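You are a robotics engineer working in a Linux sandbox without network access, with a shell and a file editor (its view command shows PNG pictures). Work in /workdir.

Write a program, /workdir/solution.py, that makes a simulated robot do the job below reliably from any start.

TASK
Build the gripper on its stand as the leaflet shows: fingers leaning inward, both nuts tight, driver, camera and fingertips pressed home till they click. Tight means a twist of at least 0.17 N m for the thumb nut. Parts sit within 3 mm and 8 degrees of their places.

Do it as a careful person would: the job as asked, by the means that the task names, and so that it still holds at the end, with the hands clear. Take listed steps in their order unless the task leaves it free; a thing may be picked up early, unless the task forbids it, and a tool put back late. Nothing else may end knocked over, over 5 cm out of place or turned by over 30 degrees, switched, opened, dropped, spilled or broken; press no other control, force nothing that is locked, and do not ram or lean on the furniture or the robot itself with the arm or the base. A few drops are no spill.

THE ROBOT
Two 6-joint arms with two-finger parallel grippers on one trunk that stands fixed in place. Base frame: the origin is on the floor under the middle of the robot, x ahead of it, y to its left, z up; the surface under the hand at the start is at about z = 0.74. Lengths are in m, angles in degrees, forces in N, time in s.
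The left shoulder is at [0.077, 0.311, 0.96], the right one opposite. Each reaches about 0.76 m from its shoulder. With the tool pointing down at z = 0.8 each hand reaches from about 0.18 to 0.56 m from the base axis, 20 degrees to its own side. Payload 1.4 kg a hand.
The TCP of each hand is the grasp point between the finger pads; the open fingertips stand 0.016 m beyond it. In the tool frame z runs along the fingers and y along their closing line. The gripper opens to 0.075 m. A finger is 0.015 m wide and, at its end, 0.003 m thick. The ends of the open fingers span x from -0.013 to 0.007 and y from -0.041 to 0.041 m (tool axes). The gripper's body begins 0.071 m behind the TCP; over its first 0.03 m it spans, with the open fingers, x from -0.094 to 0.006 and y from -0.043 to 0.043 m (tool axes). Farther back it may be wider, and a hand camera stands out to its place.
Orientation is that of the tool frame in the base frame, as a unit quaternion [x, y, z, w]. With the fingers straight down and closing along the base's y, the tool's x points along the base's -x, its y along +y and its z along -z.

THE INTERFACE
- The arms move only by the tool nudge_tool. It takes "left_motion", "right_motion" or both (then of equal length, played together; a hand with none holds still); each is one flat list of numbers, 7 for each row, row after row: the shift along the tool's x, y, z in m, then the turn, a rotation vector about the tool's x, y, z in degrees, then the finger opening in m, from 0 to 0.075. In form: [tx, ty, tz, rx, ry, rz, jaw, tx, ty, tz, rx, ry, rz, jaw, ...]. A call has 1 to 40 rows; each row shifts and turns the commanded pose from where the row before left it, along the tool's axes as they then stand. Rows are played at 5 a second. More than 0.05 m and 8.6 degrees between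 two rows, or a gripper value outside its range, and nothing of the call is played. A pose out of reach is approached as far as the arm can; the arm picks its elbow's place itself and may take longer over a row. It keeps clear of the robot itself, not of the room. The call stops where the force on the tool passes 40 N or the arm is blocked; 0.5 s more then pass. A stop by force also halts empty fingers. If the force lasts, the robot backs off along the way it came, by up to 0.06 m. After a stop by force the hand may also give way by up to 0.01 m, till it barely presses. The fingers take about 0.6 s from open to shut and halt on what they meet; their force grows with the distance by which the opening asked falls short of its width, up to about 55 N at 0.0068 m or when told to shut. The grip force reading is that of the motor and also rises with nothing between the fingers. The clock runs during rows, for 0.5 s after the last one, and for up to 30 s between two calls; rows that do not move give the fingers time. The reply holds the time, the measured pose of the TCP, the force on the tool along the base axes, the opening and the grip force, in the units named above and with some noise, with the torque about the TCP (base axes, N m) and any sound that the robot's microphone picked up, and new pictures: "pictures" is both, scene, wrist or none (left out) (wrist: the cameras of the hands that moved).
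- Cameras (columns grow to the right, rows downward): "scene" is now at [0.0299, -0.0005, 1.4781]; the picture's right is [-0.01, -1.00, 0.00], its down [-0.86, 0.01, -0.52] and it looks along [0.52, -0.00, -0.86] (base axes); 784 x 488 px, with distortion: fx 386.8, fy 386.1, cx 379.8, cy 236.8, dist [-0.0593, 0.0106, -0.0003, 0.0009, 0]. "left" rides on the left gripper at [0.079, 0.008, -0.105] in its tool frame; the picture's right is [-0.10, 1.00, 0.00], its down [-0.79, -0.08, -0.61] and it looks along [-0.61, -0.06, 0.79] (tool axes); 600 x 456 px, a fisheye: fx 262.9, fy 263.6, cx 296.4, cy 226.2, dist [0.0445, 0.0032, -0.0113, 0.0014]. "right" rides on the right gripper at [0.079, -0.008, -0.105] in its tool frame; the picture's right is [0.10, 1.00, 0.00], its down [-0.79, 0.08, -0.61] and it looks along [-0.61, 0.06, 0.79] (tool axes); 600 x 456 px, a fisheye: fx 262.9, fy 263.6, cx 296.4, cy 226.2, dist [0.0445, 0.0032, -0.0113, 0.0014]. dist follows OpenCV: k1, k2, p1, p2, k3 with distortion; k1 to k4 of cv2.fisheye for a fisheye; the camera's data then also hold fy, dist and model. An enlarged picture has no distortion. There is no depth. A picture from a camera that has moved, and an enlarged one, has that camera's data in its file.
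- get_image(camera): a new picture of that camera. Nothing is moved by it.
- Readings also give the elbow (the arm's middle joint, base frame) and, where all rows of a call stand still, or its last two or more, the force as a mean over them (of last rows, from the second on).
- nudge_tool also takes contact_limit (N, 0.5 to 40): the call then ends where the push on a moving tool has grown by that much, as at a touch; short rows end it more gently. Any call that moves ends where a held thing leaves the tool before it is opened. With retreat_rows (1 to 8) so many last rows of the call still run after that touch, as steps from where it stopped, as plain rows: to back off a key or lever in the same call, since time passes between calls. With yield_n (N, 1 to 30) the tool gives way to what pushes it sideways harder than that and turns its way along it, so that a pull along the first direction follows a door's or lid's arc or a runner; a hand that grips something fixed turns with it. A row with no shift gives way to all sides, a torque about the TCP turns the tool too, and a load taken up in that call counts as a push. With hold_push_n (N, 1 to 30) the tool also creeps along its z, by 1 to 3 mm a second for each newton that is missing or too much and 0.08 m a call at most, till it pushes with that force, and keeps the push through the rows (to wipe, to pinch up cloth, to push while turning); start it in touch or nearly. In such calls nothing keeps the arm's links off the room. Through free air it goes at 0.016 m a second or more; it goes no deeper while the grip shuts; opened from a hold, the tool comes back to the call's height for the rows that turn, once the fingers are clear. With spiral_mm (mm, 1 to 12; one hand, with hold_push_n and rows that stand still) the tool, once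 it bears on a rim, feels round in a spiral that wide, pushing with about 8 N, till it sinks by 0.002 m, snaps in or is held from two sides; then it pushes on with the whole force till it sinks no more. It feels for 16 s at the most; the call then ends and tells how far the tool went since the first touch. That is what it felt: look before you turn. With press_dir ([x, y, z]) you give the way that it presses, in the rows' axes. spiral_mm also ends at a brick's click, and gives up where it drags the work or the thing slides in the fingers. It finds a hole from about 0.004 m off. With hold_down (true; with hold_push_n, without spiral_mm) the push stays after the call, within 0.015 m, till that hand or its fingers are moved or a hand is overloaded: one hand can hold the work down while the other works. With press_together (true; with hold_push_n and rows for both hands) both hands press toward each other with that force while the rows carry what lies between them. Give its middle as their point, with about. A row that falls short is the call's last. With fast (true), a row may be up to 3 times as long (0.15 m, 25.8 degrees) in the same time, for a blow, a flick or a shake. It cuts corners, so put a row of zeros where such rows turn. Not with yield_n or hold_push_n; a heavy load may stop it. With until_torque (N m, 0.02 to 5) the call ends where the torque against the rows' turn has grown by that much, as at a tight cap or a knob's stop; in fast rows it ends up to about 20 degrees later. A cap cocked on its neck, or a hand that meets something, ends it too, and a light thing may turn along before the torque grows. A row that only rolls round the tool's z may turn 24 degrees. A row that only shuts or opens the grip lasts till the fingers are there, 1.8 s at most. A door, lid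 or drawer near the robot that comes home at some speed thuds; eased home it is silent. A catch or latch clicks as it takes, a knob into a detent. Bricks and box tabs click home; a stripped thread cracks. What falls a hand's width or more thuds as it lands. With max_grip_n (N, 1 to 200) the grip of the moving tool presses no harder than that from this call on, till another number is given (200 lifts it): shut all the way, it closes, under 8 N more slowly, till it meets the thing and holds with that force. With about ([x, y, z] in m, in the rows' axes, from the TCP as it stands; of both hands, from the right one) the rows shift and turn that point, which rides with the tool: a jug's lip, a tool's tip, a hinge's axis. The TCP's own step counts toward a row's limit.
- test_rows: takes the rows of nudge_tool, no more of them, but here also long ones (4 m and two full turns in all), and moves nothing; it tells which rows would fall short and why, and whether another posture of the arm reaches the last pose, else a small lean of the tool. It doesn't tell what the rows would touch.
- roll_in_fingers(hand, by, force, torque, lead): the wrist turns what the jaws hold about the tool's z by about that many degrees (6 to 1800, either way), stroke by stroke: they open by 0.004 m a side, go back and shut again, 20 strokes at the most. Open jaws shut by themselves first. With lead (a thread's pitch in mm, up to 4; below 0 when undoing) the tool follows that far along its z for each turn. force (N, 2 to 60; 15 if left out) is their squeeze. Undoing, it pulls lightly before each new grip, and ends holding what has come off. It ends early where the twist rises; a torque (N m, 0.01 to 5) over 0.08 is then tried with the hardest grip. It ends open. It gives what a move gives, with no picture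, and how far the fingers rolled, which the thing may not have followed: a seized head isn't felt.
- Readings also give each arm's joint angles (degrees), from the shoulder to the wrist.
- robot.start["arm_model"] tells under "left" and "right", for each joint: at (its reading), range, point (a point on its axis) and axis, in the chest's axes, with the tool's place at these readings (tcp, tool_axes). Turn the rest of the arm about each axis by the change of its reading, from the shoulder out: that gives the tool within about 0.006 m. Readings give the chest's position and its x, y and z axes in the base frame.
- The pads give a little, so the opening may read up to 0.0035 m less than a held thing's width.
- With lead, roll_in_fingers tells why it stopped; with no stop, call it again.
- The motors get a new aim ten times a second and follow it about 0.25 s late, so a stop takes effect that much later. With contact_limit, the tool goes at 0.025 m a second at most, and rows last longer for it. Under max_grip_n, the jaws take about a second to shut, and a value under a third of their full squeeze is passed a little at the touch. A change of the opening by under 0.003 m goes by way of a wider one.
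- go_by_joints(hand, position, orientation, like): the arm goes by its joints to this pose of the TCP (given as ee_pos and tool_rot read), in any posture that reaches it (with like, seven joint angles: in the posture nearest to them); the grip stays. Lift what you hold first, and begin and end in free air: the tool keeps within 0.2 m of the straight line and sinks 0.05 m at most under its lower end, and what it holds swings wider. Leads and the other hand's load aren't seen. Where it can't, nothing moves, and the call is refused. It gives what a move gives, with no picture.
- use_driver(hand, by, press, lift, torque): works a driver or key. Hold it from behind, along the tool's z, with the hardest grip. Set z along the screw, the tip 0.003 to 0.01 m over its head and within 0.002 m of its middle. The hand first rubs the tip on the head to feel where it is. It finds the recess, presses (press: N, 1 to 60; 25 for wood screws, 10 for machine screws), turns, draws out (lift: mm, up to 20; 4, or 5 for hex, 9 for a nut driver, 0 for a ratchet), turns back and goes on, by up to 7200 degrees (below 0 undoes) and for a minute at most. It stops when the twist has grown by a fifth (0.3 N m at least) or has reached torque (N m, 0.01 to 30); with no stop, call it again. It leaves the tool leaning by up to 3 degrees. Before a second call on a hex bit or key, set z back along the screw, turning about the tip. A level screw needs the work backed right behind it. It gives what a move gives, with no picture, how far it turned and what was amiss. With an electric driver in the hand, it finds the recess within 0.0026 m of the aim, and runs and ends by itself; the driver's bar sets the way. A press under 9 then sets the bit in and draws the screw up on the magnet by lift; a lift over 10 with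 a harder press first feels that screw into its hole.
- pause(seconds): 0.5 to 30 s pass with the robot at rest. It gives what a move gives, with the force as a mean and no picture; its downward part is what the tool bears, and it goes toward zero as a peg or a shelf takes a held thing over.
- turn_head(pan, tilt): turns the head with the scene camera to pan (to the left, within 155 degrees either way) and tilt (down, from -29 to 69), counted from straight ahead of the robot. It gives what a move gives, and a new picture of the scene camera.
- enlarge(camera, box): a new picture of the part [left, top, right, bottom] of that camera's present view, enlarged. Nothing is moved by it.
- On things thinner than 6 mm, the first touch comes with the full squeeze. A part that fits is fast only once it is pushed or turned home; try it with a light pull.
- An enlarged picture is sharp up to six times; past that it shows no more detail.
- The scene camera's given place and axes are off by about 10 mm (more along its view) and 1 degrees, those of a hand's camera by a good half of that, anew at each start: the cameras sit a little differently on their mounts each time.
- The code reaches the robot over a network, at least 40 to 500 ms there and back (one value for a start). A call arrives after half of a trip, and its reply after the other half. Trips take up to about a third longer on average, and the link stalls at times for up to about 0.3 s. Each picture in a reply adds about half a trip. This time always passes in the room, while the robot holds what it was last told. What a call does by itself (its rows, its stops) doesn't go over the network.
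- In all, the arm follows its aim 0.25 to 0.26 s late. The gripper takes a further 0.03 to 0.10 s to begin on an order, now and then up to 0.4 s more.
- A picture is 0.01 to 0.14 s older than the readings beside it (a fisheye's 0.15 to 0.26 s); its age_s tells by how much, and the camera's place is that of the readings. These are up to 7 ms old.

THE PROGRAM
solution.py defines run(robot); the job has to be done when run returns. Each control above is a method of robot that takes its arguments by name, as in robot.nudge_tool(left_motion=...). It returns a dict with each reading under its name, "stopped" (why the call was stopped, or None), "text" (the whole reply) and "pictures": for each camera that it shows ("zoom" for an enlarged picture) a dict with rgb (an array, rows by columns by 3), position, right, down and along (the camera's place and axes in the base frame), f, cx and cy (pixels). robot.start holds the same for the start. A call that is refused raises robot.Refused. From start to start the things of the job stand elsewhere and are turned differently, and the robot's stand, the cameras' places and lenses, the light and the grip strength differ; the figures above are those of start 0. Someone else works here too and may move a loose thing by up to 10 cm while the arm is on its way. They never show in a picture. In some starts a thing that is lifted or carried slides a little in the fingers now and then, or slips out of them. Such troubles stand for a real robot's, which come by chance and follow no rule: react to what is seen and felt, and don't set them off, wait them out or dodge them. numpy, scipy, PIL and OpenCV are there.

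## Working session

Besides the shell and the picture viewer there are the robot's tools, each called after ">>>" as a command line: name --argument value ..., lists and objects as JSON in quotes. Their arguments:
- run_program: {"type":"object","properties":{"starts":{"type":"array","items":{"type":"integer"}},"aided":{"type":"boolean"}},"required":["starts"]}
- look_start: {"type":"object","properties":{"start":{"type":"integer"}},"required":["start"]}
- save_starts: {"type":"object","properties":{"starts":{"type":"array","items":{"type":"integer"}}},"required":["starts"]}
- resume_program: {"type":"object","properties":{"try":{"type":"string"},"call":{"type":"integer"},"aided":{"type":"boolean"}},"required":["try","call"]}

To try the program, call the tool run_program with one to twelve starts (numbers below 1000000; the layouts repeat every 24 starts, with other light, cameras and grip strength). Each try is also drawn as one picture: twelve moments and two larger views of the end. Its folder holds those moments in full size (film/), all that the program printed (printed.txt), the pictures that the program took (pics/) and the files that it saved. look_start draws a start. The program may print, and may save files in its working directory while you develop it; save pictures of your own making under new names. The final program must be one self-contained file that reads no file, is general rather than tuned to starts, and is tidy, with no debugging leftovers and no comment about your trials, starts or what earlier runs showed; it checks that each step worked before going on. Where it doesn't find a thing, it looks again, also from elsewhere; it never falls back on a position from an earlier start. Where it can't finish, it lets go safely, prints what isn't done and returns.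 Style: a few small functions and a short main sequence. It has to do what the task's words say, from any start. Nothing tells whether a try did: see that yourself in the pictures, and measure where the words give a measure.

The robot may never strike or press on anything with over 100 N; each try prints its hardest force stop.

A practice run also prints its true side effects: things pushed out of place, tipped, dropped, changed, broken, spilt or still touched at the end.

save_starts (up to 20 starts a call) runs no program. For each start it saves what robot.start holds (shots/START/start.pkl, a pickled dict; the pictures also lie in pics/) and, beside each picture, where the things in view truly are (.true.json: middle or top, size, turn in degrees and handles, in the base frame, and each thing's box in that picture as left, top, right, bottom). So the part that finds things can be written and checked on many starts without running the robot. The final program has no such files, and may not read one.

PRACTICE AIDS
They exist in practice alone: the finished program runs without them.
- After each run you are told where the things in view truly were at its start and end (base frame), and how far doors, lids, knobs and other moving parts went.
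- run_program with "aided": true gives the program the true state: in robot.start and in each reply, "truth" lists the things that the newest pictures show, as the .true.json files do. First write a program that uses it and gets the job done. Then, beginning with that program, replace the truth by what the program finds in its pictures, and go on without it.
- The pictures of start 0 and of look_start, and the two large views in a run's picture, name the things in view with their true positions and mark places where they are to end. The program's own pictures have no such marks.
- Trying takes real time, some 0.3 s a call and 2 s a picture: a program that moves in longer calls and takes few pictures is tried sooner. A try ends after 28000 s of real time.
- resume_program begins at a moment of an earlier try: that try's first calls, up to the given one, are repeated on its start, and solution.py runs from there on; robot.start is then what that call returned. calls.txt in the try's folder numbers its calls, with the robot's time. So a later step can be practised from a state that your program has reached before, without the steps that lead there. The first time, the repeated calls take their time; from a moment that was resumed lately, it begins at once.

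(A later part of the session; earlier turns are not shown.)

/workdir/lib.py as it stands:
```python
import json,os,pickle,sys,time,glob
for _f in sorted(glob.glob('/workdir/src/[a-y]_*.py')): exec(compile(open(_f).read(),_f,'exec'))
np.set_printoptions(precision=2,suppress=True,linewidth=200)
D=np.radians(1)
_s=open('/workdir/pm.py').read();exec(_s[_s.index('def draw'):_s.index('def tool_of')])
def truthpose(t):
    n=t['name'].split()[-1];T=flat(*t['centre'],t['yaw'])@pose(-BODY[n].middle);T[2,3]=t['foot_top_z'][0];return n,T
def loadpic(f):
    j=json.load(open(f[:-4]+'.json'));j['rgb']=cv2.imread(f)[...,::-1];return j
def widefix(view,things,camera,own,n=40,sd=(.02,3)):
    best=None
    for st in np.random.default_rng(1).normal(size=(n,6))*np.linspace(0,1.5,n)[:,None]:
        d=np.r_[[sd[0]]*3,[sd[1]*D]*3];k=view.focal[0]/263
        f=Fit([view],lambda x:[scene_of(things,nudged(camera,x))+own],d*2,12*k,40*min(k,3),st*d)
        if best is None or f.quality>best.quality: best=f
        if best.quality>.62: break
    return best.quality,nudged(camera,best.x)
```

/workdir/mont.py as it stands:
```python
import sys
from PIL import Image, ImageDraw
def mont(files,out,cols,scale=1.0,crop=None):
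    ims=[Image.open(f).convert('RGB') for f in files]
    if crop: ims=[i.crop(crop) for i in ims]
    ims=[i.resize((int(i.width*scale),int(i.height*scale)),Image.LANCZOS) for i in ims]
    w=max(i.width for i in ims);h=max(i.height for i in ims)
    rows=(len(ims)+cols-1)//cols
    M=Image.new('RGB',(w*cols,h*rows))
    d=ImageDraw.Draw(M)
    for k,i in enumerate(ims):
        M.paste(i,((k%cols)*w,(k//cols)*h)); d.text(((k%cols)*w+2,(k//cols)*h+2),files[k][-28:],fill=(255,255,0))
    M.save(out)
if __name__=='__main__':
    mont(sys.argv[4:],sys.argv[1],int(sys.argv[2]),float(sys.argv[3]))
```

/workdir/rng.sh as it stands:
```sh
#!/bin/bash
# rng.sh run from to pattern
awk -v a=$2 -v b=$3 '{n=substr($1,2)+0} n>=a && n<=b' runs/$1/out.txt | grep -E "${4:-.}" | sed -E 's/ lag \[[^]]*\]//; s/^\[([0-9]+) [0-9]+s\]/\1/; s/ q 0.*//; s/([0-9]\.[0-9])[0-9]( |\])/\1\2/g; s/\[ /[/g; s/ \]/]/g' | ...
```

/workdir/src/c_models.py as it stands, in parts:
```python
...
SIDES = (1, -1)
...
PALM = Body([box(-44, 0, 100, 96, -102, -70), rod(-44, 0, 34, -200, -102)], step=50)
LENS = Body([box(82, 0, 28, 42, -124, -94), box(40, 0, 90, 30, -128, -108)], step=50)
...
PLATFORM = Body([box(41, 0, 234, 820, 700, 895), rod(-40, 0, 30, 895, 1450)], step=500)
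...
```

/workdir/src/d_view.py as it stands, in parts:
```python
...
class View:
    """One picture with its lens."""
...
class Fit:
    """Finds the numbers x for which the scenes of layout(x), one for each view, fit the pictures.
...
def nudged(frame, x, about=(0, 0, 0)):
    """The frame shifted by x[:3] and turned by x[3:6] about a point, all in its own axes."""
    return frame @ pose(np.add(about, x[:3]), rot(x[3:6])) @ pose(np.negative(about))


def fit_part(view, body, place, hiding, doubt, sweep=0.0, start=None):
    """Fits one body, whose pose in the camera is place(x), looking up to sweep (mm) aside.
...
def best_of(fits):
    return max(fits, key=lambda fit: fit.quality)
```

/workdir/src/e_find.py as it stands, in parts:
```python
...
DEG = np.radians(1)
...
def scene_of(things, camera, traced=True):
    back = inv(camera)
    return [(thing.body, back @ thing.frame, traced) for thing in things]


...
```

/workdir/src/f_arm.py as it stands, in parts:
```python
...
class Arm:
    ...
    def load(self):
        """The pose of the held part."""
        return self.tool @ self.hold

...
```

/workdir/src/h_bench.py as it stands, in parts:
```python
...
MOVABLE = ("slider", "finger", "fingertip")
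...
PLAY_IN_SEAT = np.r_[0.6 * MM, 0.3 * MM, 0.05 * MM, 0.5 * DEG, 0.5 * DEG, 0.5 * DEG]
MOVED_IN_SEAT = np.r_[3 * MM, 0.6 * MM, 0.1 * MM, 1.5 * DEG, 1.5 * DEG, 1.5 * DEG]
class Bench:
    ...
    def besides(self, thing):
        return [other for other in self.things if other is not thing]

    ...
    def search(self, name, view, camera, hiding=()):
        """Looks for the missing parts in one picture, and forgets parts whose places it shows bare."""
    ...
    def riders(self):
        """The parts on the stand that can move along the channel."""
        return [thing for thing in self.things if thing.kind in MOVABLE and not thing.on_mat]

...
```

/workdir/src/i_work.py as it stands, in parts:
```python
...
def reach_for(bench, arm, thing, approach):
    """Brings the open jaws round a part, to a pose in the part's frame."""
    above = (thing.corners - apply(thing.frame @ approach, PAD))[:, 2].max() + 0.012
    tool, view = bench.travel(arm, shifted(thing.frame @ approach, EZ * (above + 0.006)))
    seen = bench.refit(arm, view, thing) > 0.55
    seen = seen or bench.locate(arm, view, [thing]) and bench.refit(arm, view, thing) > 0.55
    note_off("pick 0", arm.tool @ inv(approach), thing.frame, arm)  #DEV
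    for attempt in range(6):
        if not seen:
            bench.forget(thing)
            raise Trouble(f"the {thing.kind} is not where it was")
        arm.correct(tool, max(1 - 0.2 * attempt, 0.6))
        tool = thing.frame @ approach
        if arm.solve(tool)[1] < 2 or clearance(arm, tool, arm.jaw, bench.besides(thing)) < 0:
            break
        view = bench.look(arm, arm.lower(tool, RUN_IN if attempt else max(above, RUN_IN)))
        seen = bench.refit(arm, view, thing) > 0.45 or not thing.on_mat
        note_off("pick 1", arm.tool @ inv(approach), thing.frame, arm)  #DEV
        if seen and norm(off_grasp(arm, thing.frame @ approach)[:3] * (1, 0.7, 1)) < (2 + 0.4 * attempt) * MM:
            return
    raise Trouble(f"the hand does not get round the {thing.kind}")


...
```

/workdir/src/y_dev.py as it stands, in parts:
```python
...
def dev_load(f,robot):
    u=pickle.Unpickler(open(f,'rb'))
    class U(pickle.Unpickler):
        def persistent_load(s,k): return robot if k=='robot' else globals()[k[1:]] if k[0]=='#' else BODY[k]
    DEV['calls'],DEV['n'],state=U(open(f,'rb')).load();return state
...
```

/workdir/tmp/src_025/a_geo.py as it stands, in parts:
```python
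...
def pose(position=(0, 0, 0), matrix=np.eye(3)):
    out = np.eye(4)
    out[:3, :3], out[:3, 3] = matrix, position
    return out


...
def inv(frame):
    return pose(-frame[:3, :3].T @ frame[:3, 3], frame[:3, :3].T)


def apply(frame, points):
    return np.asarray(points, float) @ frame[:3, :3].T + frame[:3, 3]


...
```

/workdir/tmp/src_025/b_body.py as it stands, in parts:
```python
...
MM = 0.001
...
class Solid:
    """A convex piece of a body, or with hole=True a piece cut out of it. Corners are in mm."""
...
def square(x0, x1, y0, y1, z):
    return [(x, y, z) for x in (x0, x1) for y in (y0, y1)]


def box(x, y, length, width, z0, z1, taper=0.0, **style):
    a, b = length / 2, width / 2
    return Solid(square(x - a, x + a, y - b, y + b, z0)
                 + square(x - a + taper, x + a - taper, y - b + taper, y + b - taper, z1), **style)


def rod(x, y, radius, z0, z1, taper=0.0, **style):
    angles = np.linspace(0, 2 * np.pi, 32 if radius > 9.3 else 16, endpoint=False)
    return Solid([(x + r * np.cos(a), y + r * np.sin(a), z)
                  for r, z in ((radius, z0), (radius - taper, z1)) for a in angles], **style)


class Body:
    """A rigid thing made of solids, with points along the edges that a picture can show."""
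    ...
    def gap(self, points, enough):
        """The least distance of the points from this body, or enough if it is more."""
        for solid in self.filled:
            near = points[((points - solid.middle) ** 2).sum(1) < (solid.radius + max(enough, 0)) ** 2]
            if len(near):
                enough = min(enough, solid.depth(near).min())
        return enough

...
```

```bash
cd /workdir; python st.py 026 | sed -E 's/ TROUBLE the/ T/g; s/is not where it was/nw/g' | cut -c1-2600
```

```text
026_start49 driL22:k1h3s2p1* motR18:k1h3s2 chalL38:<68 ! moved channel 72 to [405. 310.] tilt 0><68 T channel nw><74 ! identify channel 0.83 [396.29 308.71 747.8 ] [0. 0. 1.] ([0.405, 0.31, 0.748], 0)> chalL38:k1h2s5w4 pinL26:k2<110 ! down pinion [300. 120.] 0> pinR0:<117 T pinion nw><123 ! identify pinion 0.91 [296.92 119.69 751. ] [0. 0. 1.] ([0.306, 0.12, 0.751], 0)> pinR0:k2h5s4w4 sliL38:k2h2s2w1<186 ! riders 91 sr+18.2 true sr+17.5> sliL50:k2h9s4w2<231 ! riders 114 sr-13.1 sr+13.3 true sr-13.0 sr+13.0> covR22:k1h4s6w2<266 ! riders 131 sr-13.1 sr+13.4 true sr-12.7 sr+13.3> nutR0:k1h2s2(S 0.2 0.0 6.5 0.6 0.2 -0.0)ttTT nutR26:k1h3s2(S -0.2 -0.7 6.3 -0.0 0.3 -0.0)tTT finR22:k1h3s3(S 0.5 0.9 1.5 1.3 0.2 -0.1)<498 ! riders 186 fr+27.9 sr-13.0 sr+15.4 true fr+28.3 sr-12.7 sr+13.3> finR38:k2h3s4w2<528 ! riders 201 fr-29.3 fr+28.3 sr-13.0 sr+15.4 true fr-29.7 fr+28.3 sr-14.7 sr+14.3> fintR22:k1h1s2p4*(S 1.4 2.3 -0.8 -2.4 1.9 -0.3) fintR30:k2h2s1p5(S 1.2 0.4 4.1 -0.2 -0.7 -1.2) fintR30:k3p3*(S -1.7 -1.2 -0.2 2.5 -2.4 -0.3) camL38:k2h1s1p1*<603 ! riders 236 fr-29.5 fr+26.3 fp-18.6 fp+16.8 sr-13.0 sr+15.4 true fr-28.7 fr+27.3 fp-18.7 fp+17.3 sr+14.3> shiR30:<604 T finger nw><607 ! riders 239 fr-29.5 fr+27.2 fp-18.6 fp+16.8 sr-13.0 sr+15.4 true fr-28.7 fr+27.3 fp-18.7 fp+17.3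 sr+14.3> shiR34:k2<614 ! left to go 3.17 [4.6 1.5 4.6]><616 ! left to go 3.20 [3.1 2.5 3.5]><618 ! left to go 3.07 [7. 3.1 4.6]><620 ! left to go 2.04 [6.7 3.2 4.9]><622 ! left to go 1.40 [0.1 2.3 2.9]><624 ! left to go 0.67 [3.4 3.3 2.9]><626 ! left to go 0.38 [6.6 4.5 4. ]><630 ! riders 251 fr-29.5 fr+31.0 fp-18.5 fp+21.8 sr-13.0 sr+15.4 true fr-28.7 fr+31.3 fp-18.7 fp+22.3 sr+17.3> shiR30:k2<637 ! left to go 2.39 [-8.7 -5.5 -0.8]><639 ! left to go 1.56 [-9. -5.3 -0.3]><641 ! left to go 0.93 [ 2.1 -0.3 4.5]><643 ! left to go -0.31 [6.9 1. 6.6]><647 ! riders 260 fr-26.3 fr+29.9 fp-21.6 fp+19.5 sr-13.0 sr+15.4 true fr-31.3 fr+30.7 fp-21.3 fp+19.7 sr+17.7> shiR30:k3<655 ! left to go 3.38 [-9.2 -5. 0.3]><657 ! left to go 3.26 [-2.6 -2.1 0.9]><659 ! left to go 2.77 [ 1.6 -2.2 2.9]><661 ! left to go 0.59 [-10.3 -6.9 -0.5]><663 ! left to go 0.56 [-9.2 -7.6 -0.5]><665 ! left to go 0.55 [ 5.4 -0.1 5.1]><667 ! left to go 0.54 [-9.1 -7.6 0.9]><669 ! left to go 0.47 [-3. -5.8 2.1]><673 ! riders 274 fr-26.3 fr+33.3 fp-26.4 fp+22.9 sr-13.0 sr+15.4 true fr-36.3 fr+33.7 fp-26.3 fp+23.7 sr+20.7> shiR26:<675 T finger nw><678 ! riders 277 fr-26.3 fr+33.3 fp-26.4 fp+22.9 sr-13.0 sr+15.4 true fr-36.3 fr+33.7 fp-26.3 fp+23.7 sr+20.7> shiR26:<680 T finger nw><683 ! riders 280 fr-26.3 fr+33.3 fp-26.4 fp+22.9 sr-

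026_start53 driR0:k3h2s2p1* motL30:k3h2s2 chalR26:k2h2s5 pinL26:k1h4s2 sliR10:k1h2s2<129 ! riders 62 sr+16.6 true sr+17.0> sliL26:<131 ! moved slider 93 to [363. 288.] tilt 0><131 T slider nw><137 ! identify slider 0.86 [345.01 294.93 757.5 ] [0. 0. 1.] ([0.363, 0.288, 0.757], 0)> sliL26:k1h4s2w1<163 ! riders 80 sr-15.9 sr+16.3 true sr-16.0 sr+16.0> covR0:k1h9s10w6<224 ! riders 109 sr-15.7 sr+16.2 true sr-16.3 sr+15.7> nutR10:k2h1s1(S 0.1 0.1 6.1 0.4 -0.0 0.0)TT nutR10:k2h2s2(S 0.0 0.5 7.0 0.9 0.2 -0.2)<767 T nut does not come tight>TT finR10:k1h1s2<805 ! riders 193 fr+30.4 sr-15.7 sr+15.8 true fr+30.7 sr-16.3 sr+15.7> finR18:k2h16s4w8<874 T finger does not go into its seat><875 ! down finger [304. -80.] 0> finR10:k1h8s4w8<933 T finger does not go into its seat><934 ! down finger [304. -80.] 0> finR10:k1h5s2(tw-5)(S 0.2 -0.3 -1.8 -5.6 -6.9 -1.0)<969 ! riders 277 fr-14.9 fr+30.7 sr-0.4 sr+15.8 true fr-15.2 fr+30.7 sr-18.3 sr+15.7> fintR10:k2h3s1p3*(S 0.8 1.6 1.8 -1.2 0.7 -0.1) fintR22:k2h1s2p1*(S 1.0 0.0 1.6 -0.7 -0.4 -0.2) camL38:k1<1016 T grip missed the camera> camL38:<1020 T camera nw><1026 ! identify camera 0.82 [526.06 -61.3 754.35] [0. 0. 1.] ([0.539, -0.069, 0.754], 0)> camL38:k1<1031 T grip missed the camera><1032 ! moved camera 5 to [542. -69.] tilt 0> camL38:<1035 T camera nw><1041 ! identify camera 0.76 [529.92 -60.73 754.35] [0. 0. 1.] ([0.542, -0.069, 0.754], 0)> camL38:k2<1047 T grip missed the camera> camL38:<1051 T camera nw><1057 ! identify camera 0.81 [528.83 -60.37 754.35] [0. 0. 1.] ([0.541, -0.069, 0.754], 0)> camL38:k1<1062 T grip missed the camera> camL38:<1066 T camera nw><1066 NOT DONE the camera nw> END 3318s real 4072

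026_start55 driL18:k2h3s2p1* motR26:k3h1s2 chalL26:k1h4s4w1 pinL22:k3h2s3w1 sliR18:k2h5s2<142 ! riders 69 sr+17.5 true sr+18.0> sliL18:k2h5s3<170 ! riders 84 sr-17.2 sr+17.4 true sr-16.5 sr+17.5> covR10:k1h3s3w1<195 ! riders 97 sr-17.6 sr+17.3 true sr-17.3 sr+17.7> nutR10:k2h2s2(S 0.1 -0.1 5.5 -0.1 0.1 -0.0)TT nutL0:k1h2s2(S -0.0 -0.2 6.3 0.4 0.0 -0.0)TT finR10:k1h1s2<579 ! riders 161 fr+31.6 sr-17.5 sr+17.5 true fr+31.7 sr-17.3 sr+17.7> finR18:k1h1s2<597 ! riders 171 fr-32.2 fr+31.6 sr-17.5 sr+17.5 true fr-31.3 fr+31.7 sr-16.3 sr+17.7> fintR18:k1h2s1p4*(S 1.8 1.9 -0.4 -2.0 1.4 -0.1) fintR22:k2h3s1p2* camL38:k2h1s2p1*<660 ! riders 202 fr-31.7 fr+29.6 fp-23.1 fp+20.1 sr-17.5 sr+17.5 true fr-31.3 fr+30.7 fp-22.3 fp+20.7 sr+17.7> shiR18:k2<667 ! left to go 2.08 [-3.3 -2.5 2.8]><669 ! left to go 2.07 [4.3 3.6 6.1]><671 ! left to go 2.06 [4.6 4.1 5.4]><673 ! left to go 2.02 [4.9 3.6 6.5]><675 ! left to go 1.94 [4.5 3.7 5.3]><677 ! left to go 1.76 [4.9 5.2 6.3]><679 ! left to go 1.51 [5.1 4.7 4.6]><681 ! left to go 0.82 [4.7 5.3 4.9]><685 ! riders 215 fr-30.2 fr+32.4 fp-20.2 fp+22.8 sr-22.7 sr+17.5 true fr-30.3 fr+32.7 fp-19.3 fp+23.7 sr+19.7> shiR10:k1<691 ! left to go -1.25 [-8. -5.7 -0.9]><693 ! left to go -0.59 [-7.6 -5.2 -0.5]><695 ! left to go 0.89 [-7.6 -5.4 -0.2]><697 ! left to go 0.92 [1. 1. 0.6]><699 ! left to go 0.88 [7.1 4.6 3.9]><701 ! left to go 0.84 [-4.2 -2.7 -0.1]><703 ! left to go 0.71 [0.5 1.8 0.4]><705 ! left to go 0.63 [1.5 2.7 1.2]><709 ! riders 227 fr-30.0 fr+29.5 fp-20.0 fp+19.2 sr-22.7 sr+17.5 true fr-29.3 fr+29.7 fp-19.3 fp+19.7 sr+16.7> END 1889s real 2217

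026_start57 driL22:k1h2s1w1p1* motL26:k2h2s2 chalL30:<62 >> nudge_tool ["left hand out of reach, approached as far as the arm can: row 27 (row 27: the arm would meet the robot's body; sho><62 T arm fell short of its way> chalL30:<67 >> nudge_tool ["left hand out of reach, approached as far as the arm can: row 19 (row 19: the arm would meet the robot's body; sho><67 T arm fell short of its way> chalL30:<72 >> nudge_tool ["left hand out of reach, approached as far as the arm can: row 19 (row 19: the arm would meet the robot's body; sho><72 T arm fell short of its way> chalL30:<77 >> nudge_tool ["left hand out of reach, approached as far as the arm can: row 19 (row 19: the arm would meet the robot's body; sho><77 T arm fell short of its way> chalL30:<82 >> nudge_tool ["left hand out of reach, approached as far as the arm can: row 19 (row 19: the arm would meet the robot's body; sho><82 T arm fell short of its way> chalL30:<87 >> nudge_tool ["left hand out of reach, approached as far as the arm can: row 19 (row 19: the arm would meet the robot's body; sho><87 T arm fell short of its way> chalL30:<92 >> nudge_tool ["left hand out of reach, approached as far as the arm can: row 19 (row 19: the arm would meet the robot's body; sho><92 T arm fell short of its way> chalL30:<97 >> nudge_tool ["left hand out of reach, approached as far as the arm can: row 19 (row 19: the arm would meet the robot's body; sho><97 T arm fell short of its way><97 NOT DONE the arm fell short of its way> END 253s real 265
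```

```bash
cd /workdir && N=20 W=170 ./rng.sh 026_start57 60 68 "=====|pick|TROU"; grep -E "^(62|67) " runs/026_start57/raw.txt | grep -oE "^[0-9]+ nudge_tool [^}]*}|left_(ee_pos|joint|elbow)[^|]*|left hand out[^|]*"; grep -h -oE "the arm would meet[^)]*" runs/*/raw.txt | sort | uniq -c | sort -rn | head -3; grep -l "would meet" runs/*/raw.txt
```

```text
61 ===== channel True left 30 [0. 0. 10.] 55.7 2.8 skew 0.00
62 TROUBLE the arm fell short of its way
66 ===== channel True left 30 [0. 0. 10.] 55.7 2.8 skew 0.00
67 TROUBLE the arm fell short of its way
62 nudge_tool {'left_motion': 36, 'pictures': 'wrist'}
left_ee_pos: [0.3107, 0.374, 0.8134] 
left_joint angles: [-20.3, -4.3, 0.0, 154.2, 0.0, 77.9, -23.3] 
left_elbow: [0.0601, 0.3, 1.2229] 
left hand out of reach, approached as far as the arm can: row 27 (row 27: the arm would meet the robot's body; short by 0.004 m and 0.0 degrees) 
67 nudge_tool {'left_motion': 28, 'pictures': 'wrist'}
left_ee_pos: [0.3122, 0.3727, 0.8102] 
left_joint angles: [-19.8, -3.3, 0.0, 154.3, -1.1, 78.3, -23.1] 
left_elbow: [0.0641, 0.3022, 1.2241] 
left hand out of reach, approached as far as the arm can: row 19 (row 19: the arm would meet the robot's body; short by 0.007 m and 0.0 degrees) 
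      4 the arm would meet the robot's body; short by 0.007 m and 0.0 degrees
      1 the arm would meet the robot's body; short by 0.04 m and 4.0 degrees
      1 the arm would meet the robot's body; short by 0.024 m and 7.0 degrees
runs/011_start3/raw.txt
runs/024_start28/raw.txt
runs/026_start57/raw.txt
```

```bash
cd /workdir && N=70 W=170 ./rng.sh 026_start53 225 790 "NUT|TIGHT|SEAT|TROU" | awk 'NR<14 || NR%4==0 || NR>48'; N=70 W=170 ./rng.sh 026_start55 200 570 "NUT|TIGHT|SEAT|TROU" | awk 'NR%3==0'
```

```text
238 SEAT [0.0 0.1 6.1] [0.4 -0.0 0.0] b 72 F [1.3 0.4 -3.]
242 NUT 6.3 [1.5 -1.1 -2.7] right 10.0 10 49.00
255 NUT 5.6 [-1.1 0.1 -1.1] right 10.0 10 9.00
268 NUT 4.7 [-1.7 0.7 0.4] right 10.0 10 -23.00
281 NUT 4.0 [-0.2 0.3 0.0] right 10.0 10 -68.00
294 NUT 2.3 [-0.6 1.7 0.8] right 10.0 10 -86.00
307 NUT 2.0 [-0.8 0.2 -2.0] right 10.0 10 -129.00
320 NUT 1.4 [-0.9 0.1 -0.3] right 10.0 10 31.00
333 NUT 1.5 [-1.1 -0.0 -1.1] right 10.0 10 29.00
346 NUT 1.1 [-2.2 0.2 -1.5] right 10.0 10 28.00
355 NUT 1.0 [-0.4 0.4 -0.1] right 10.0 10 27.00
364 NUT 0.8 [-1.0 -0.8 -1.6] right 10.0 10 26.00
371 NUT 1.0 [-1.9 -1.3 -1.4] right 10.0 10 26.00
392 NUT 0.8 [-1.5 1.4 0.1] right 10.0 10 24.00
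424 NUT 1.3 [-1.1 0.2 0.1] right 10.0 10 23.00
452 NUT 0.3 [1.8 -0.1 -1.6] right 10.0 10 11.00
492 NUT 6.3 [-2.1 0.2 -3.7] right 10.0 12 65.00
544 NUT 1.6 [-1.7 -0.3 -1.2] right 10.0 12 -168.00
592 NUT 1.7 [-1.3 -0.0 -1.9] right 10.0 12 -174.00
634 NUT 1.7 [-1.5 -0.9 -2.9] right 10.0 12 -176.00
676 NUT 1.6 [-0.9 -0.0 -0.3] right 10.0 12 -179.00
724 NUT 3.0 [-2.4 -0.4 -2.2] right 10.0 12 179.00
737 NUT 1.5 [-1.9 0.4 0.1] right 10.0 12 178.00
748 NUT 1.5 [-1.1 -0.3 -1.4] right 10.0 12 178.00
759 NUT 1.2 [-1.0 0.4 0.3] right 10.0 12 177.00
767 TROUBLE the nut does not come tight
773 NUT -0.1 [0.8 0.8 0.6] right 10.0 12 177.00
775 TIGHT True [-1.0 0.4 0.5] [0.0 0.0 -0.1] -12.07
781 NUT -0.0 [0.4 1.5 3.1] right 10.0 12 168.00
783 TIGHT True [-1.1 -0. 2.5] [0.0 -0.0 -0.1] -4.39
229 NUT 5.0 [-1.3 2.9 0.9] right 10.0 8 -32.00
268 NUT 3.5 [-0.8 1.8 0.4] right 10.0 8 141.00
307 NUT 1.1 [-1.0 0.8 -1.7] right 10.0 8 -66.00
329 TIGHT True [-0.9 -0.2 1.7] [-0.0 0.1 -0.0] -21.36
358 SEAT [-0.0 -0.1 6.3] [0.4 0.0 -0.] b 48 F [-1.5 0.1 -3.3]
387 NUT 6.1 [-1.4 0.3 -1.6] left 18.0 9 16.00
426 NUT 2.1 [-1.6 2.6 -0.4] left 18.0 9 17.00
465 NUT 2.4 [-3.7 1.5 -3.8] left 18.0 9 -18.00
496 NUT 0.9 [-1.4 0.9 -2.1] left 18.0 9 -20.00
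523 NUT 1.1 [-2.9 2.2 -2.7] left 18.0 9 -21.00
549 TIGHT True [-3.7 0.6 -1.9] [0.0 0.1 -0.1] -6.30
```

```bash
cd /workdir && N=70 W=170 ./rng.sh 026_start53 592 592;  N=70 W=170 ./rng.sh 026_start53 773 773; N=80 W=120 ./rng.sh 026_start53 806 850 "put|fix|seat|=====" | cut -c1-100
```

```text
592 fix 164 right zoom 0.3 [0.8 0.5 -0.2] [0.3 -0.1 0.2]
592 seat nut 0.7 [-0.2 -0.5 1.4] [-0.9 1.6 0.1] -0.22
592 NUT 1.7 [-1.3 -0.0 -1.9] right 10.0 12 -174.00
773 fix 181 right zoom 0.5 [-0.3 -0.0 0.6] [-0.1 0.1 0.0]
773 seat nut 0.6 [-0.3 0.1 -0.4] [0.2 -0.3 0.0] 0.10
773 NUT -0.1 [0.8 0.8 0.6] right 10.0 12 177.00
806 ===== finger True right 18 [-2. 0. 32.] 21.2 0.1 skew 0.00
807 fix 194 right fisheye 0.6 [0.3 -1.1 -1.1] [0.1 0.0 0.0]
808 fix 195 right fisheye 0.7 [-0.8 0.0 -0.5] [-0.0 0.2 0.1]
809 fix 196 right fisheye 0.7 [0.1 0.5 0.8] [0.0 -0.0 -0.0]
810 fix 197 right fisheye 0.7 [0.1 -0.5 0.2] [-0.0 -0.0 0.0]
813 fix 198 right fisheye 0.6 [1.0 1.5 0.1] [0.4 -0.0 -0.4]
814 fix 199 right zoom 0.6 [-0.0 -0.0 0.6] [0.1 -0.0 0.0]
814 seat slider 0.8 [-0.0 0.1 0.] [-0.3 -0.0 -0.0] -0.08
814 put 0 [0.3 1.5 28.4] [-0.1 0.1 0.9] b 59 F [-0.7 -1.6 1.7]
816 fix 200 right zoom 0.6 [-0.1 1. -0.1] [0.2 -0.0 -0.0]
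816 seat slider 0.4 [-6.3 -0.7 -0.0] [1.6 -1.0 -0.1] -0.02
816 put 1 [-2.4 -0.6 15.7] [0.8 0.4 -0.1] b 62 F [3.4 -0.2 0.7]
818 fix 201 right zoom 0.6 [0.3 -0.3 -0.5] [-0.1 0.0 0.0]
818 seat slider 0.4 [-7.4 -0.6 -0.0] [1.6 -1.2 -0.2] -0.00
818 put 1 [-1.3 -0.6 16.6] [0.5 0.1 -0.1] b 62 F [-5.6 -4.4 -0.9]
820 fix 202 right zoom 0.6 [-0.1 0.2 0.0] [-0.0 0.0 -0.0]
820 seat slider 0.5 [-9.5 -0.2 -0.0] [1.2 -1.6 2.3] 0.02
820 put 1 [5.0 9.4 18.7] [-1.8 -0.4 -2.3] b 61 F [-0.8 -0.7 0.9]
822 fix 203 right zoom 0.6 [0.4 0.2 0.4] [0.2 -0.0 0.0]
822 seat slider 0.2 [-2.5 1.2 -0.] [-3.3 -0.4 -0.5] 0.03
822 put 1 [0.8 -0.4 15.3] [-0.3 -0.1 -0.0] b 62 F [2.1 0.8 1.]
824 fix 204 right zoom 0.6 [0.1 0.7 0.2] [0. -0.1 -0.1]
824 seat slider 0.2 [-0.0 0.1 -0.] [-0.1 -0.0 0.0] 0.03
824 put 2 [1.4 -0.4 13.8] [-0.3 -0.4 -0.1] b 63 F [5. 1.7 7.7]
826 fix 205 right zoom 0.6 [0.2 0.4 0.0] [-0.0 0.0 -0.0]
826 seat slider 0.3 [-3.9 1.1 -0.] [-2.7 -0.4 -1.0] 0.04
826 put 3 [2.0 -0.3 13.8] [-0.0 -0.6 -0.6] b 63 F [-6. -2.9 1.9]
828 fix 206 right zoom 0.6 [-0.1 0.8 0.5] [0.1 0.1 0.0]
828 seat slider 0.3 [-4.5 1.0 -0.] [-3.3 -0.4 -0.9] 0.03
828 put 3 [2.7 -0.3 13.9] [0.1 -0.5 -0.8] b 62 F [-7.7 -2.7 4.]
831 fix 207 right zoom 0.6 [-0.2 -2.1 -0.8] [0.0 -0.0 0.1]
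831 seat slider 0.2 [-0.0 0.1 -0.] [-0.1 -0.0 -0.0] 0.02
831 put 1 [-0.3 -2.0 14.5] [0.1 0.0 -0.2] b 62 F [4.2 2.4 0.4]
833 fix 208 right zoom 0.6 [0.3 0.2 0.1] [-0.0 0.0 0.0]
833 seat slider 0.3 [-0.1 0.1 -0.] [0.0 -0.0 0.1] 0.04
833 put 1 [0.3 0.5 18.7] [-0.1 -0.1 0.1] b 61 F [3. 0.6 0.9]
835 fix 209 right zoom 0.6 [-0.0 0.1 -0.0] [0.0 -0.0 -0.0]
835 seat slider 0.4 [-4.6 1.1 -0.] [-3.8 -0.3 -0.4] 0.03
835 put 1 [0.9 0.4 18.6] [0.1 -0.3 0.1] b 62 F [2.6 -0.6 1.5]
837 fix 210 right zoom 0.6 [0.1 0.3 -0.2] [0.1 -0.0 -0.0]
837 seat slider 0.3 [-0.1 0.2 -0.] [0.0 -0.0 0.1] 0.05
837 put 1 [0.2 -0.3 18.9] [0.1 -0.1 0.1] b 62 F [0.7 -0.9 1.5]
839 fix 211 right zoom 0.6 [-0.3 0.8 -0.4] [0.0 -0.0 -0.1]
839 seat slider 0.3 [-3.9 1.2 -0.] [-2.9 -0.4 -0.7] 0.04
839 put 2 [0.0 0.0 13.9] [0.1 -0.2 -0.0] b 62 F [-4.4 -3.7 6.]
841 fix 212 right zoom 0.6 [0.3 0.1 0.2] [-0.0 -0.0 -0.1]
841 seat slider 0.4 [-2.2 1.3 -0.] [-1.9 -0.1 -0.7] 0.04
841 put 3 [0.9 0.5 13.9] [-0.1 -0.4 -0.8] b 63 F [-6.3 -3.7 6.9]
843 fix 213 right zoom 0.6 [0.6 0.7 -0.8] [-0.0 -0.1 0.1]
843 seat slider 0.3 [0.0 -0. 0.] [0.2 0.0 0.1] -0.00
843 put 3 [1.7 -0.4 15.0] [-0.0 -0.3 -1.0] b 62 F [-6.4 -3.2 5.]
846 fix 214 right zoom 0.6 [-0.4 -1.3 -0.9] [-0.0 0.0 0.1]
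846 seat slider 0.2 [0.1 0.0 0.] [0.1 0.0 0.1] -0.01
846 put 1 [-0.4 -1.4 16.0] [0.1 0.3 -0.1] b 61 F [2.6 -0.5 1.3]
848 fix 215 right zoom 0.6 [-0.6 0.5 0.0] [0.1 0.0 -0.0]
848 seat slider 0.4 [-6.2 1.2 -0.] [-3.1 -0.3 -0.5] 0.04
848 put 1 [1.3 0.7 18.8] [-0.1 -0.2 0.0] b 61 F [0.5 -0.8 1.5]
850 fix 216 right zoom 0.6 [0.9 -0.6 0.2] [-0.0 -0.1 -0.0]
850 seat slider 0.4 [-3.1 1.2 -0.] [-2. -0.2 -1.0] 0.04
850 put 1 [-1.4 -0.0 15.3] [0.1 -0.0 -0.1] b 62 F [-1.7 -2.9 1.9]
```

```bash
cd /workdir && rm -f tmp/m.png; N=70 W=170 ./rng.sh 026_start53 1011 1020 "fix|refit|pick|hold|====="; python mont.py tmp/m.png 3 0.7 runs/026_start53/f{164,181,199,202,277}.jpg runs/026_start49/f260.jpg
```

```text
1011 ===== camera True left 38 [0. 0. 20.] 44.0 8.2 skew -24.00
1013 fix 299 left fisheye 0.6 [-1.6 -1.3 -0.8] [0.0 0.0 0.0]
1013 refit camera [0.1 0.1 -0.] -0.2 0.6 0.78
1013 pick 0 [-1.9 -2.2 49.4] [0.2 0.3 0.9] b 32 F [-5.4 3. 0.7]
1014 fix 300 left fisheye 0.6 [-0.4 0.4 -0.2] [0.1 0.0 -0.0]
1014 refit camera [0.0 -0.2 -0.] -1.0 0.4 0.69
1014 pick 1 [0.4 -0.8 -0.1] [0.1 0.2 1.0] b 34 F [2.8 -2.9 0.5]
1015 fix 301 left fisheye 0.6 [0.1 -0.1 0.4] [-0.2 0.0 0.0]
1015 refit camera [0.7 1.9 -0.] 3.9 0.4 0.45
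1015 hold [3.0 -0.2 -0.5 0.1 0.4 -0.0] 3.50
1019 ===== camera True left 38 [0. 0. 20.] 44.0 3.5 skew 0.00
1020 fix 302 left fisheye 0.6 [-2.0 -0.9 -0.4] [0.1 0.1 0.2]
1020 refit camera [-1.4 4.1 -0.] -0.5 0.0 0.37
1020 fix 303 left fisheye 0.3 [-0.3 0.3 0.1] [-0.0 0.0 -0.0]
1020 pick 0 [-2.4 -3.2 47.8] [0.4 0.4 0.5] b 31 F [-1.6 -0.1 1.]
```

View /workdir/tmp/m.png

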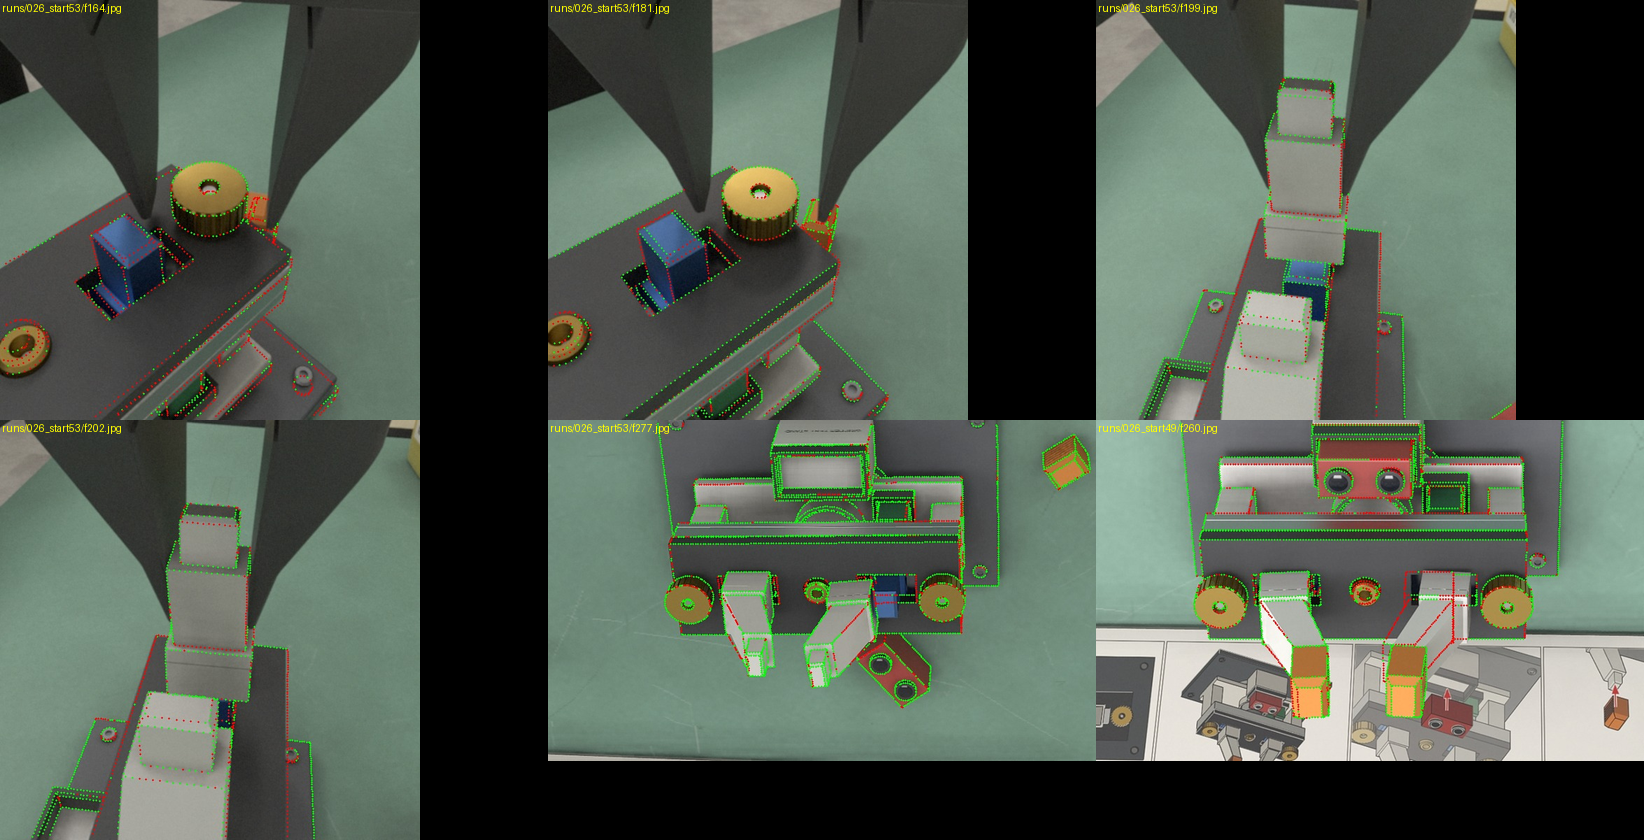

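```bash
cd /workdir && rm -f tmp/m.png; python - <<'E'
import cv2,numpy as np
a=cv2.imread('runs/026_start55/f171.jpg')[::-1,::-1];b=cv2.imread('runs/026_start55/f227.jpg')[::-1,::-1]
im=np.vstack([cv2.resize(x[40:300,220:560],None,fx=2.6,fy=2.6,interpolation=cv2.INTER_CUBIC) for x in (a,b)])
cv2.imwrite('tmp/m.png',im)
E
cat > t32.py <<'E'
exec(open('lib.py').read())
for f in glob.glob('runs/*/raw.txt'):
    for l in open(f):
        if 'would meet' in l:
            h='left' if 'left hand out' in l else 'right'
            g=lambda k:eval(re.search(h+'_'+k+r': (\[[^\]]*\])',l)[1])
            T=pose(g('ee_pos'),Rotation.from_quat(g('tool_rot')).as_matrix())
            print(f[5:16],l.split()[0],T[:3,3],[round(1000*PLATFORM.gap(apply(T,b.probes),.2)) for b in (LENS,PALM)],apply(T,LENS.corners).min(0),re.search(r'short by[^)]*',l)[0])
E
python t32.py; N=70 W=170 ./rng.sh 026_start49 109 117 "fix|refit|pick|hold|seat|====="
```

```text
011_start3/ 67 [0.24 0.24 0.77] [-18, 14] [0.14 0.31 0.75] short by 0.023 m and 7.0 degrees
011_start3/ 69 [0.23 0.23 0.76] [-6, 10] [0.15 0.3  0.75] short by 0.024 m and 7.0 degrees
026_start57 62 [0.31 0.37 0.81] [4, 70] [0.16 0.36 0.84] short by 0.004 m and 0.0 degrees
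026_start57 67 [0.31 0.37 0.81] [5, 71] [0.16 0.36 0.84] short by 0.007 m and 0.0 degrees
026_start57 72 [0.31 0.37 0.81] [6, 72] [0.16 0.36 0.84] short by 0.007 m and 0.0 degrees
026_start57 77 [0.31 0.37 0.81] [5, 71] [0.16 0.36 0.84] short by 0.006 m and 0.0 degrees
026_start57 82 [0.31 0.37 0.81] [5, 70] [0.16 0.36 0.84] short by 0.007 m and 0.0 degrees
026_start57 87 [0.31 0.37 0.81] [6, 72] [0.16 0.36 0.84] short by 0.008 m and 0.0 degrees
026_start57 92 [0.31 0.38 0.81] [6, 71] [0.16 0.36 0.84] short by 0.007 m and 0.0 degrees
026_start57 97 [0.31 0.37 0.81] [5, 69] [0.16 0.36 0.84] short by 0.005 m and 0.0 degrees
024_start28 554 [0.25 0.57 0.88] [22, 51] [0.16 0.42 0.83] short by 0.007 m and 1.0 degrees
024_start28 556 [0.25 0.57 0.88] [22, 50] [0.16 0.42 0.83] short by 0.04 m and 4.0 degrees
109 fix 50 left fisheye 0.8 [-0.3 -0.2 -0.4] [0.0 -0.0 0.0]
109 refit pinion [0.8 0.2 0.] 0.3 -0.4 0.59
109 hold [-1.7 -0.2 -1.1 -0.0 0.0 -0.4] -0.10
111 fix 51 left fisheye 0.8 [-1.4 1.4 -0.4] [-0.2 -0.0 -0.3]
112 fix 52 left zoom 0.8 [0.6 -1.4 1.1] [0.0 -0.1 0.1]
113 fix 53 left fisheye 0.8 [0.1 0.9 -0.6] [0.0 0.0 0.0]
115 fix 54 left zoom 0.8 [-0.1 -0.7 -0.1] [0.0 -0.0 0.0]
115 seat pinion 0.6 [-0.6 0.0 -0.2] [-0.2 0.0 0.0] -0.73
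115 ===== pinion True right 0 [0. 0. 18.5] 13.1 2.0 skew 0.00
117 fix 55 right fisheye 0.6 [0.6 0.1 1.0] [-0.7 -0.5 -0.4]
117 refit pinion [0.0 -0.2 -0.] 4.2 0.2 0.45
117 fix 56 right fisheye 0.4 [-1.0 0.4 0.1] [-0.0 -0.0 -0.0]
117 pick 0 [-2.1 -0.5 26.0] [-0.0 0.5 0.7] b 52 F [-0.1 -0.7 2.9]
```

View /workdir/tmp/m.png

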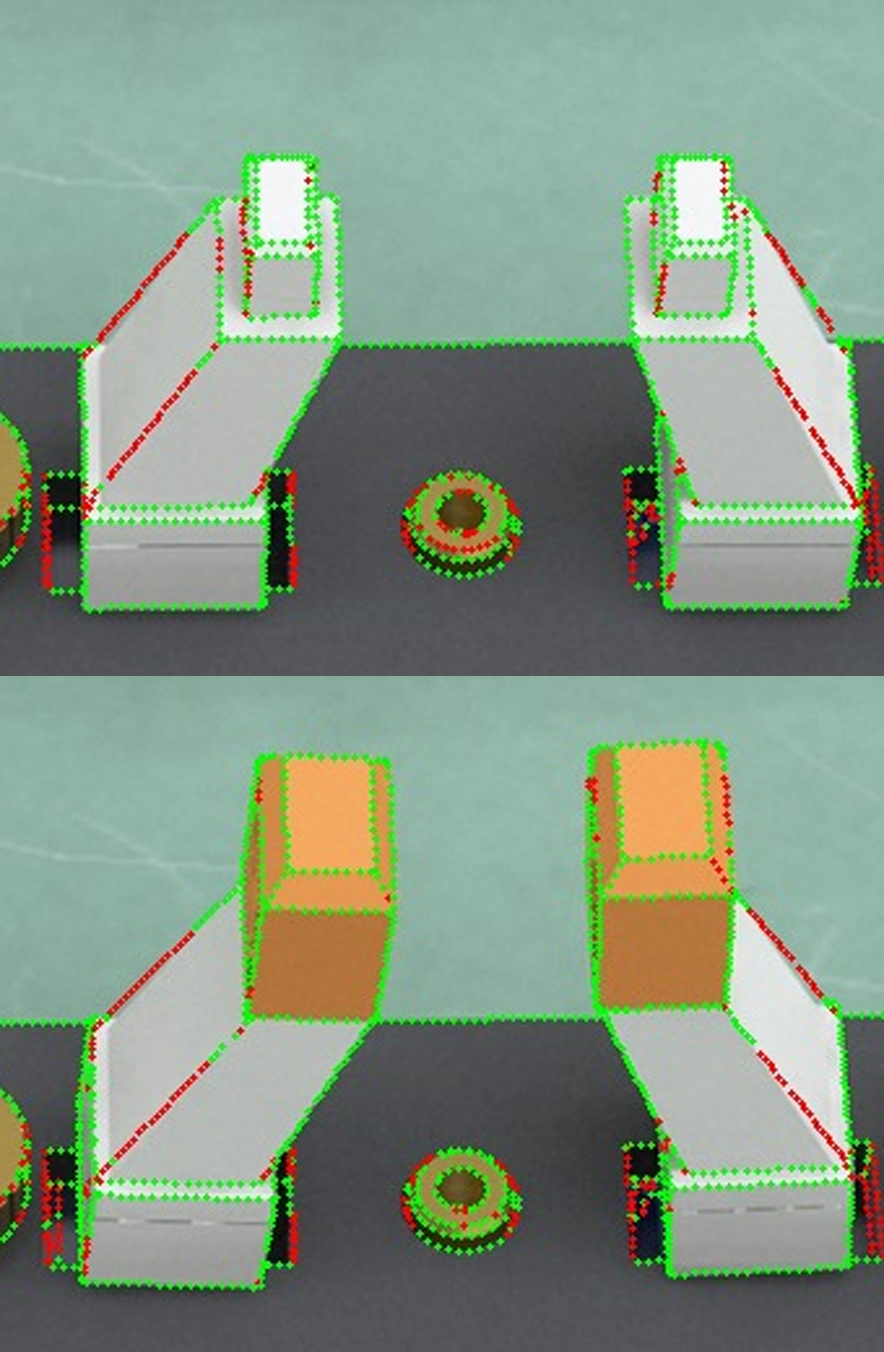

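```bash
cd /workdir && cat > t33.py <<'E'
exec(open('lib.py').read());exec(open('src/z_main.py').read())
class R: pass
def heads(run):
    out=[]
    for f in sorted(glob.glob(f'runs/{run}/pics/*_zoom.json'),key=lambda f:int(f.split('/')[-1].split('_')[0])):
        j=json.load(open(f))
        if j['position'][2]>1.3: out.append(f[:-5]+'.png')
    return out
if __name__=='__main__':
  data=[]
  for run,ck,k in (('026_start55','11',-4),('026_start55','14',-3)):
    bench,built=dev_load(glob.glob(f'runs/{run}/ck_{ck}_*')[0],R());v=View(loadpic(heads(run)[k]))
    fixed=[t for t in bench.things if t.kind!='leaflet' and not t.loose and t.kind not in MOVABLE];cam=v.told@bench.head_error
    f=Fit([v],lambda x:[scene_of(fixed,nudged(cam,x))+scene_of(bench.riders(),cam,False)],[.005]*3+[.3*DEG]*3,6,15);cam=nudged(cam,f.x);print(f.quality)
    data.append((bench,v,cam))
  def test(kind,body,doubt):
    return np.array([best_of(fit_part(v,body,lambda x:inv(cam)@nudged(t.frame,x),scene_of(b.besides(t),cam,False),doubt,0,(s*MM,0,0,0,0,0)) for s in (-1.5,0,1.5)).quality for b,v,cam in data for t in b.things if t.kind==kind])
  for x0,x1,z,y in ((-8.9,10.95,19.6,10.9),(-8.9,10,19.6,10.9),(-9,9,19.6,11),(-9,9,20,11),(-10,10,19.6,11),(-9.5,9.5,19.6,11),(-8,9,19.6,11),(-9,8.5,19.6,11)):
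    print(x0,x1,z,y,test('finger',Body([box(0, 0, 22, 26, 0, z), Solid(square(x0, x1, -y, y, z) + square(-19, -5, -10, 10, 54)),box(-12, 0, 8, 14, 54, 66), box(-12, 0, 8, 14, 66, 67.5, 1)]),MOVED_IN_SEAT))
  for c,l in ((36.5,30.9),(36.5,30),(36.5,29.4),(36,30),(37,30),(36.5,31.8)):
    print(c,l,test('cover',Body([box(0, 0, 150, 56, 0, 7.9), *(box(s * c, 0, l, 17.4, 0, 7.9, hole=True) for s in SIDES),*(rod(x, 0, r, 0, 7.9, hole=True) for x, r in ((-66, 3.4), (0, 7.2), (66, 3.4)))]),PLAY_IN_SEAT))
E
python t33.py; rm -f tmp/m.png; python mont.py tmp/m.png 2 1 runs/026_start49/f{54,55}.jpg
```

```text
0.7980295566502463
0.7964314679643146
-8.9 10.95 19.6 10.9 [0.81 0.8  0.55 0.66]
-8.9 10 19.6 10.9 [0.78 0.8  0.64 0.7 ]
-9 9 19.6 11 [0.86 0.9  0.74 0.82]
-9 9 20 11 [0.88 0.91 0.78 0.83]
-10 10 19.6 11 [0.74 0.75 0.58 0.58]
-9.5 9.5 19.6 11 [0.81 0.83 0.72 0.69]
-8 9 19.6 11 [0.81 0.85 0.67 0.77]
-9 8.5 19.6 11 [0.8  0.83 0.6  0.65]
36.5 30.9 [0.97 0.95]
36.5 30 [0.86 0.84]
36.5 29.4 [0.86 0.86]
36 30 [0.93 0.91]
37 30 [0.92 0.92]
36.5 31.8 [0.83 0.82]
```

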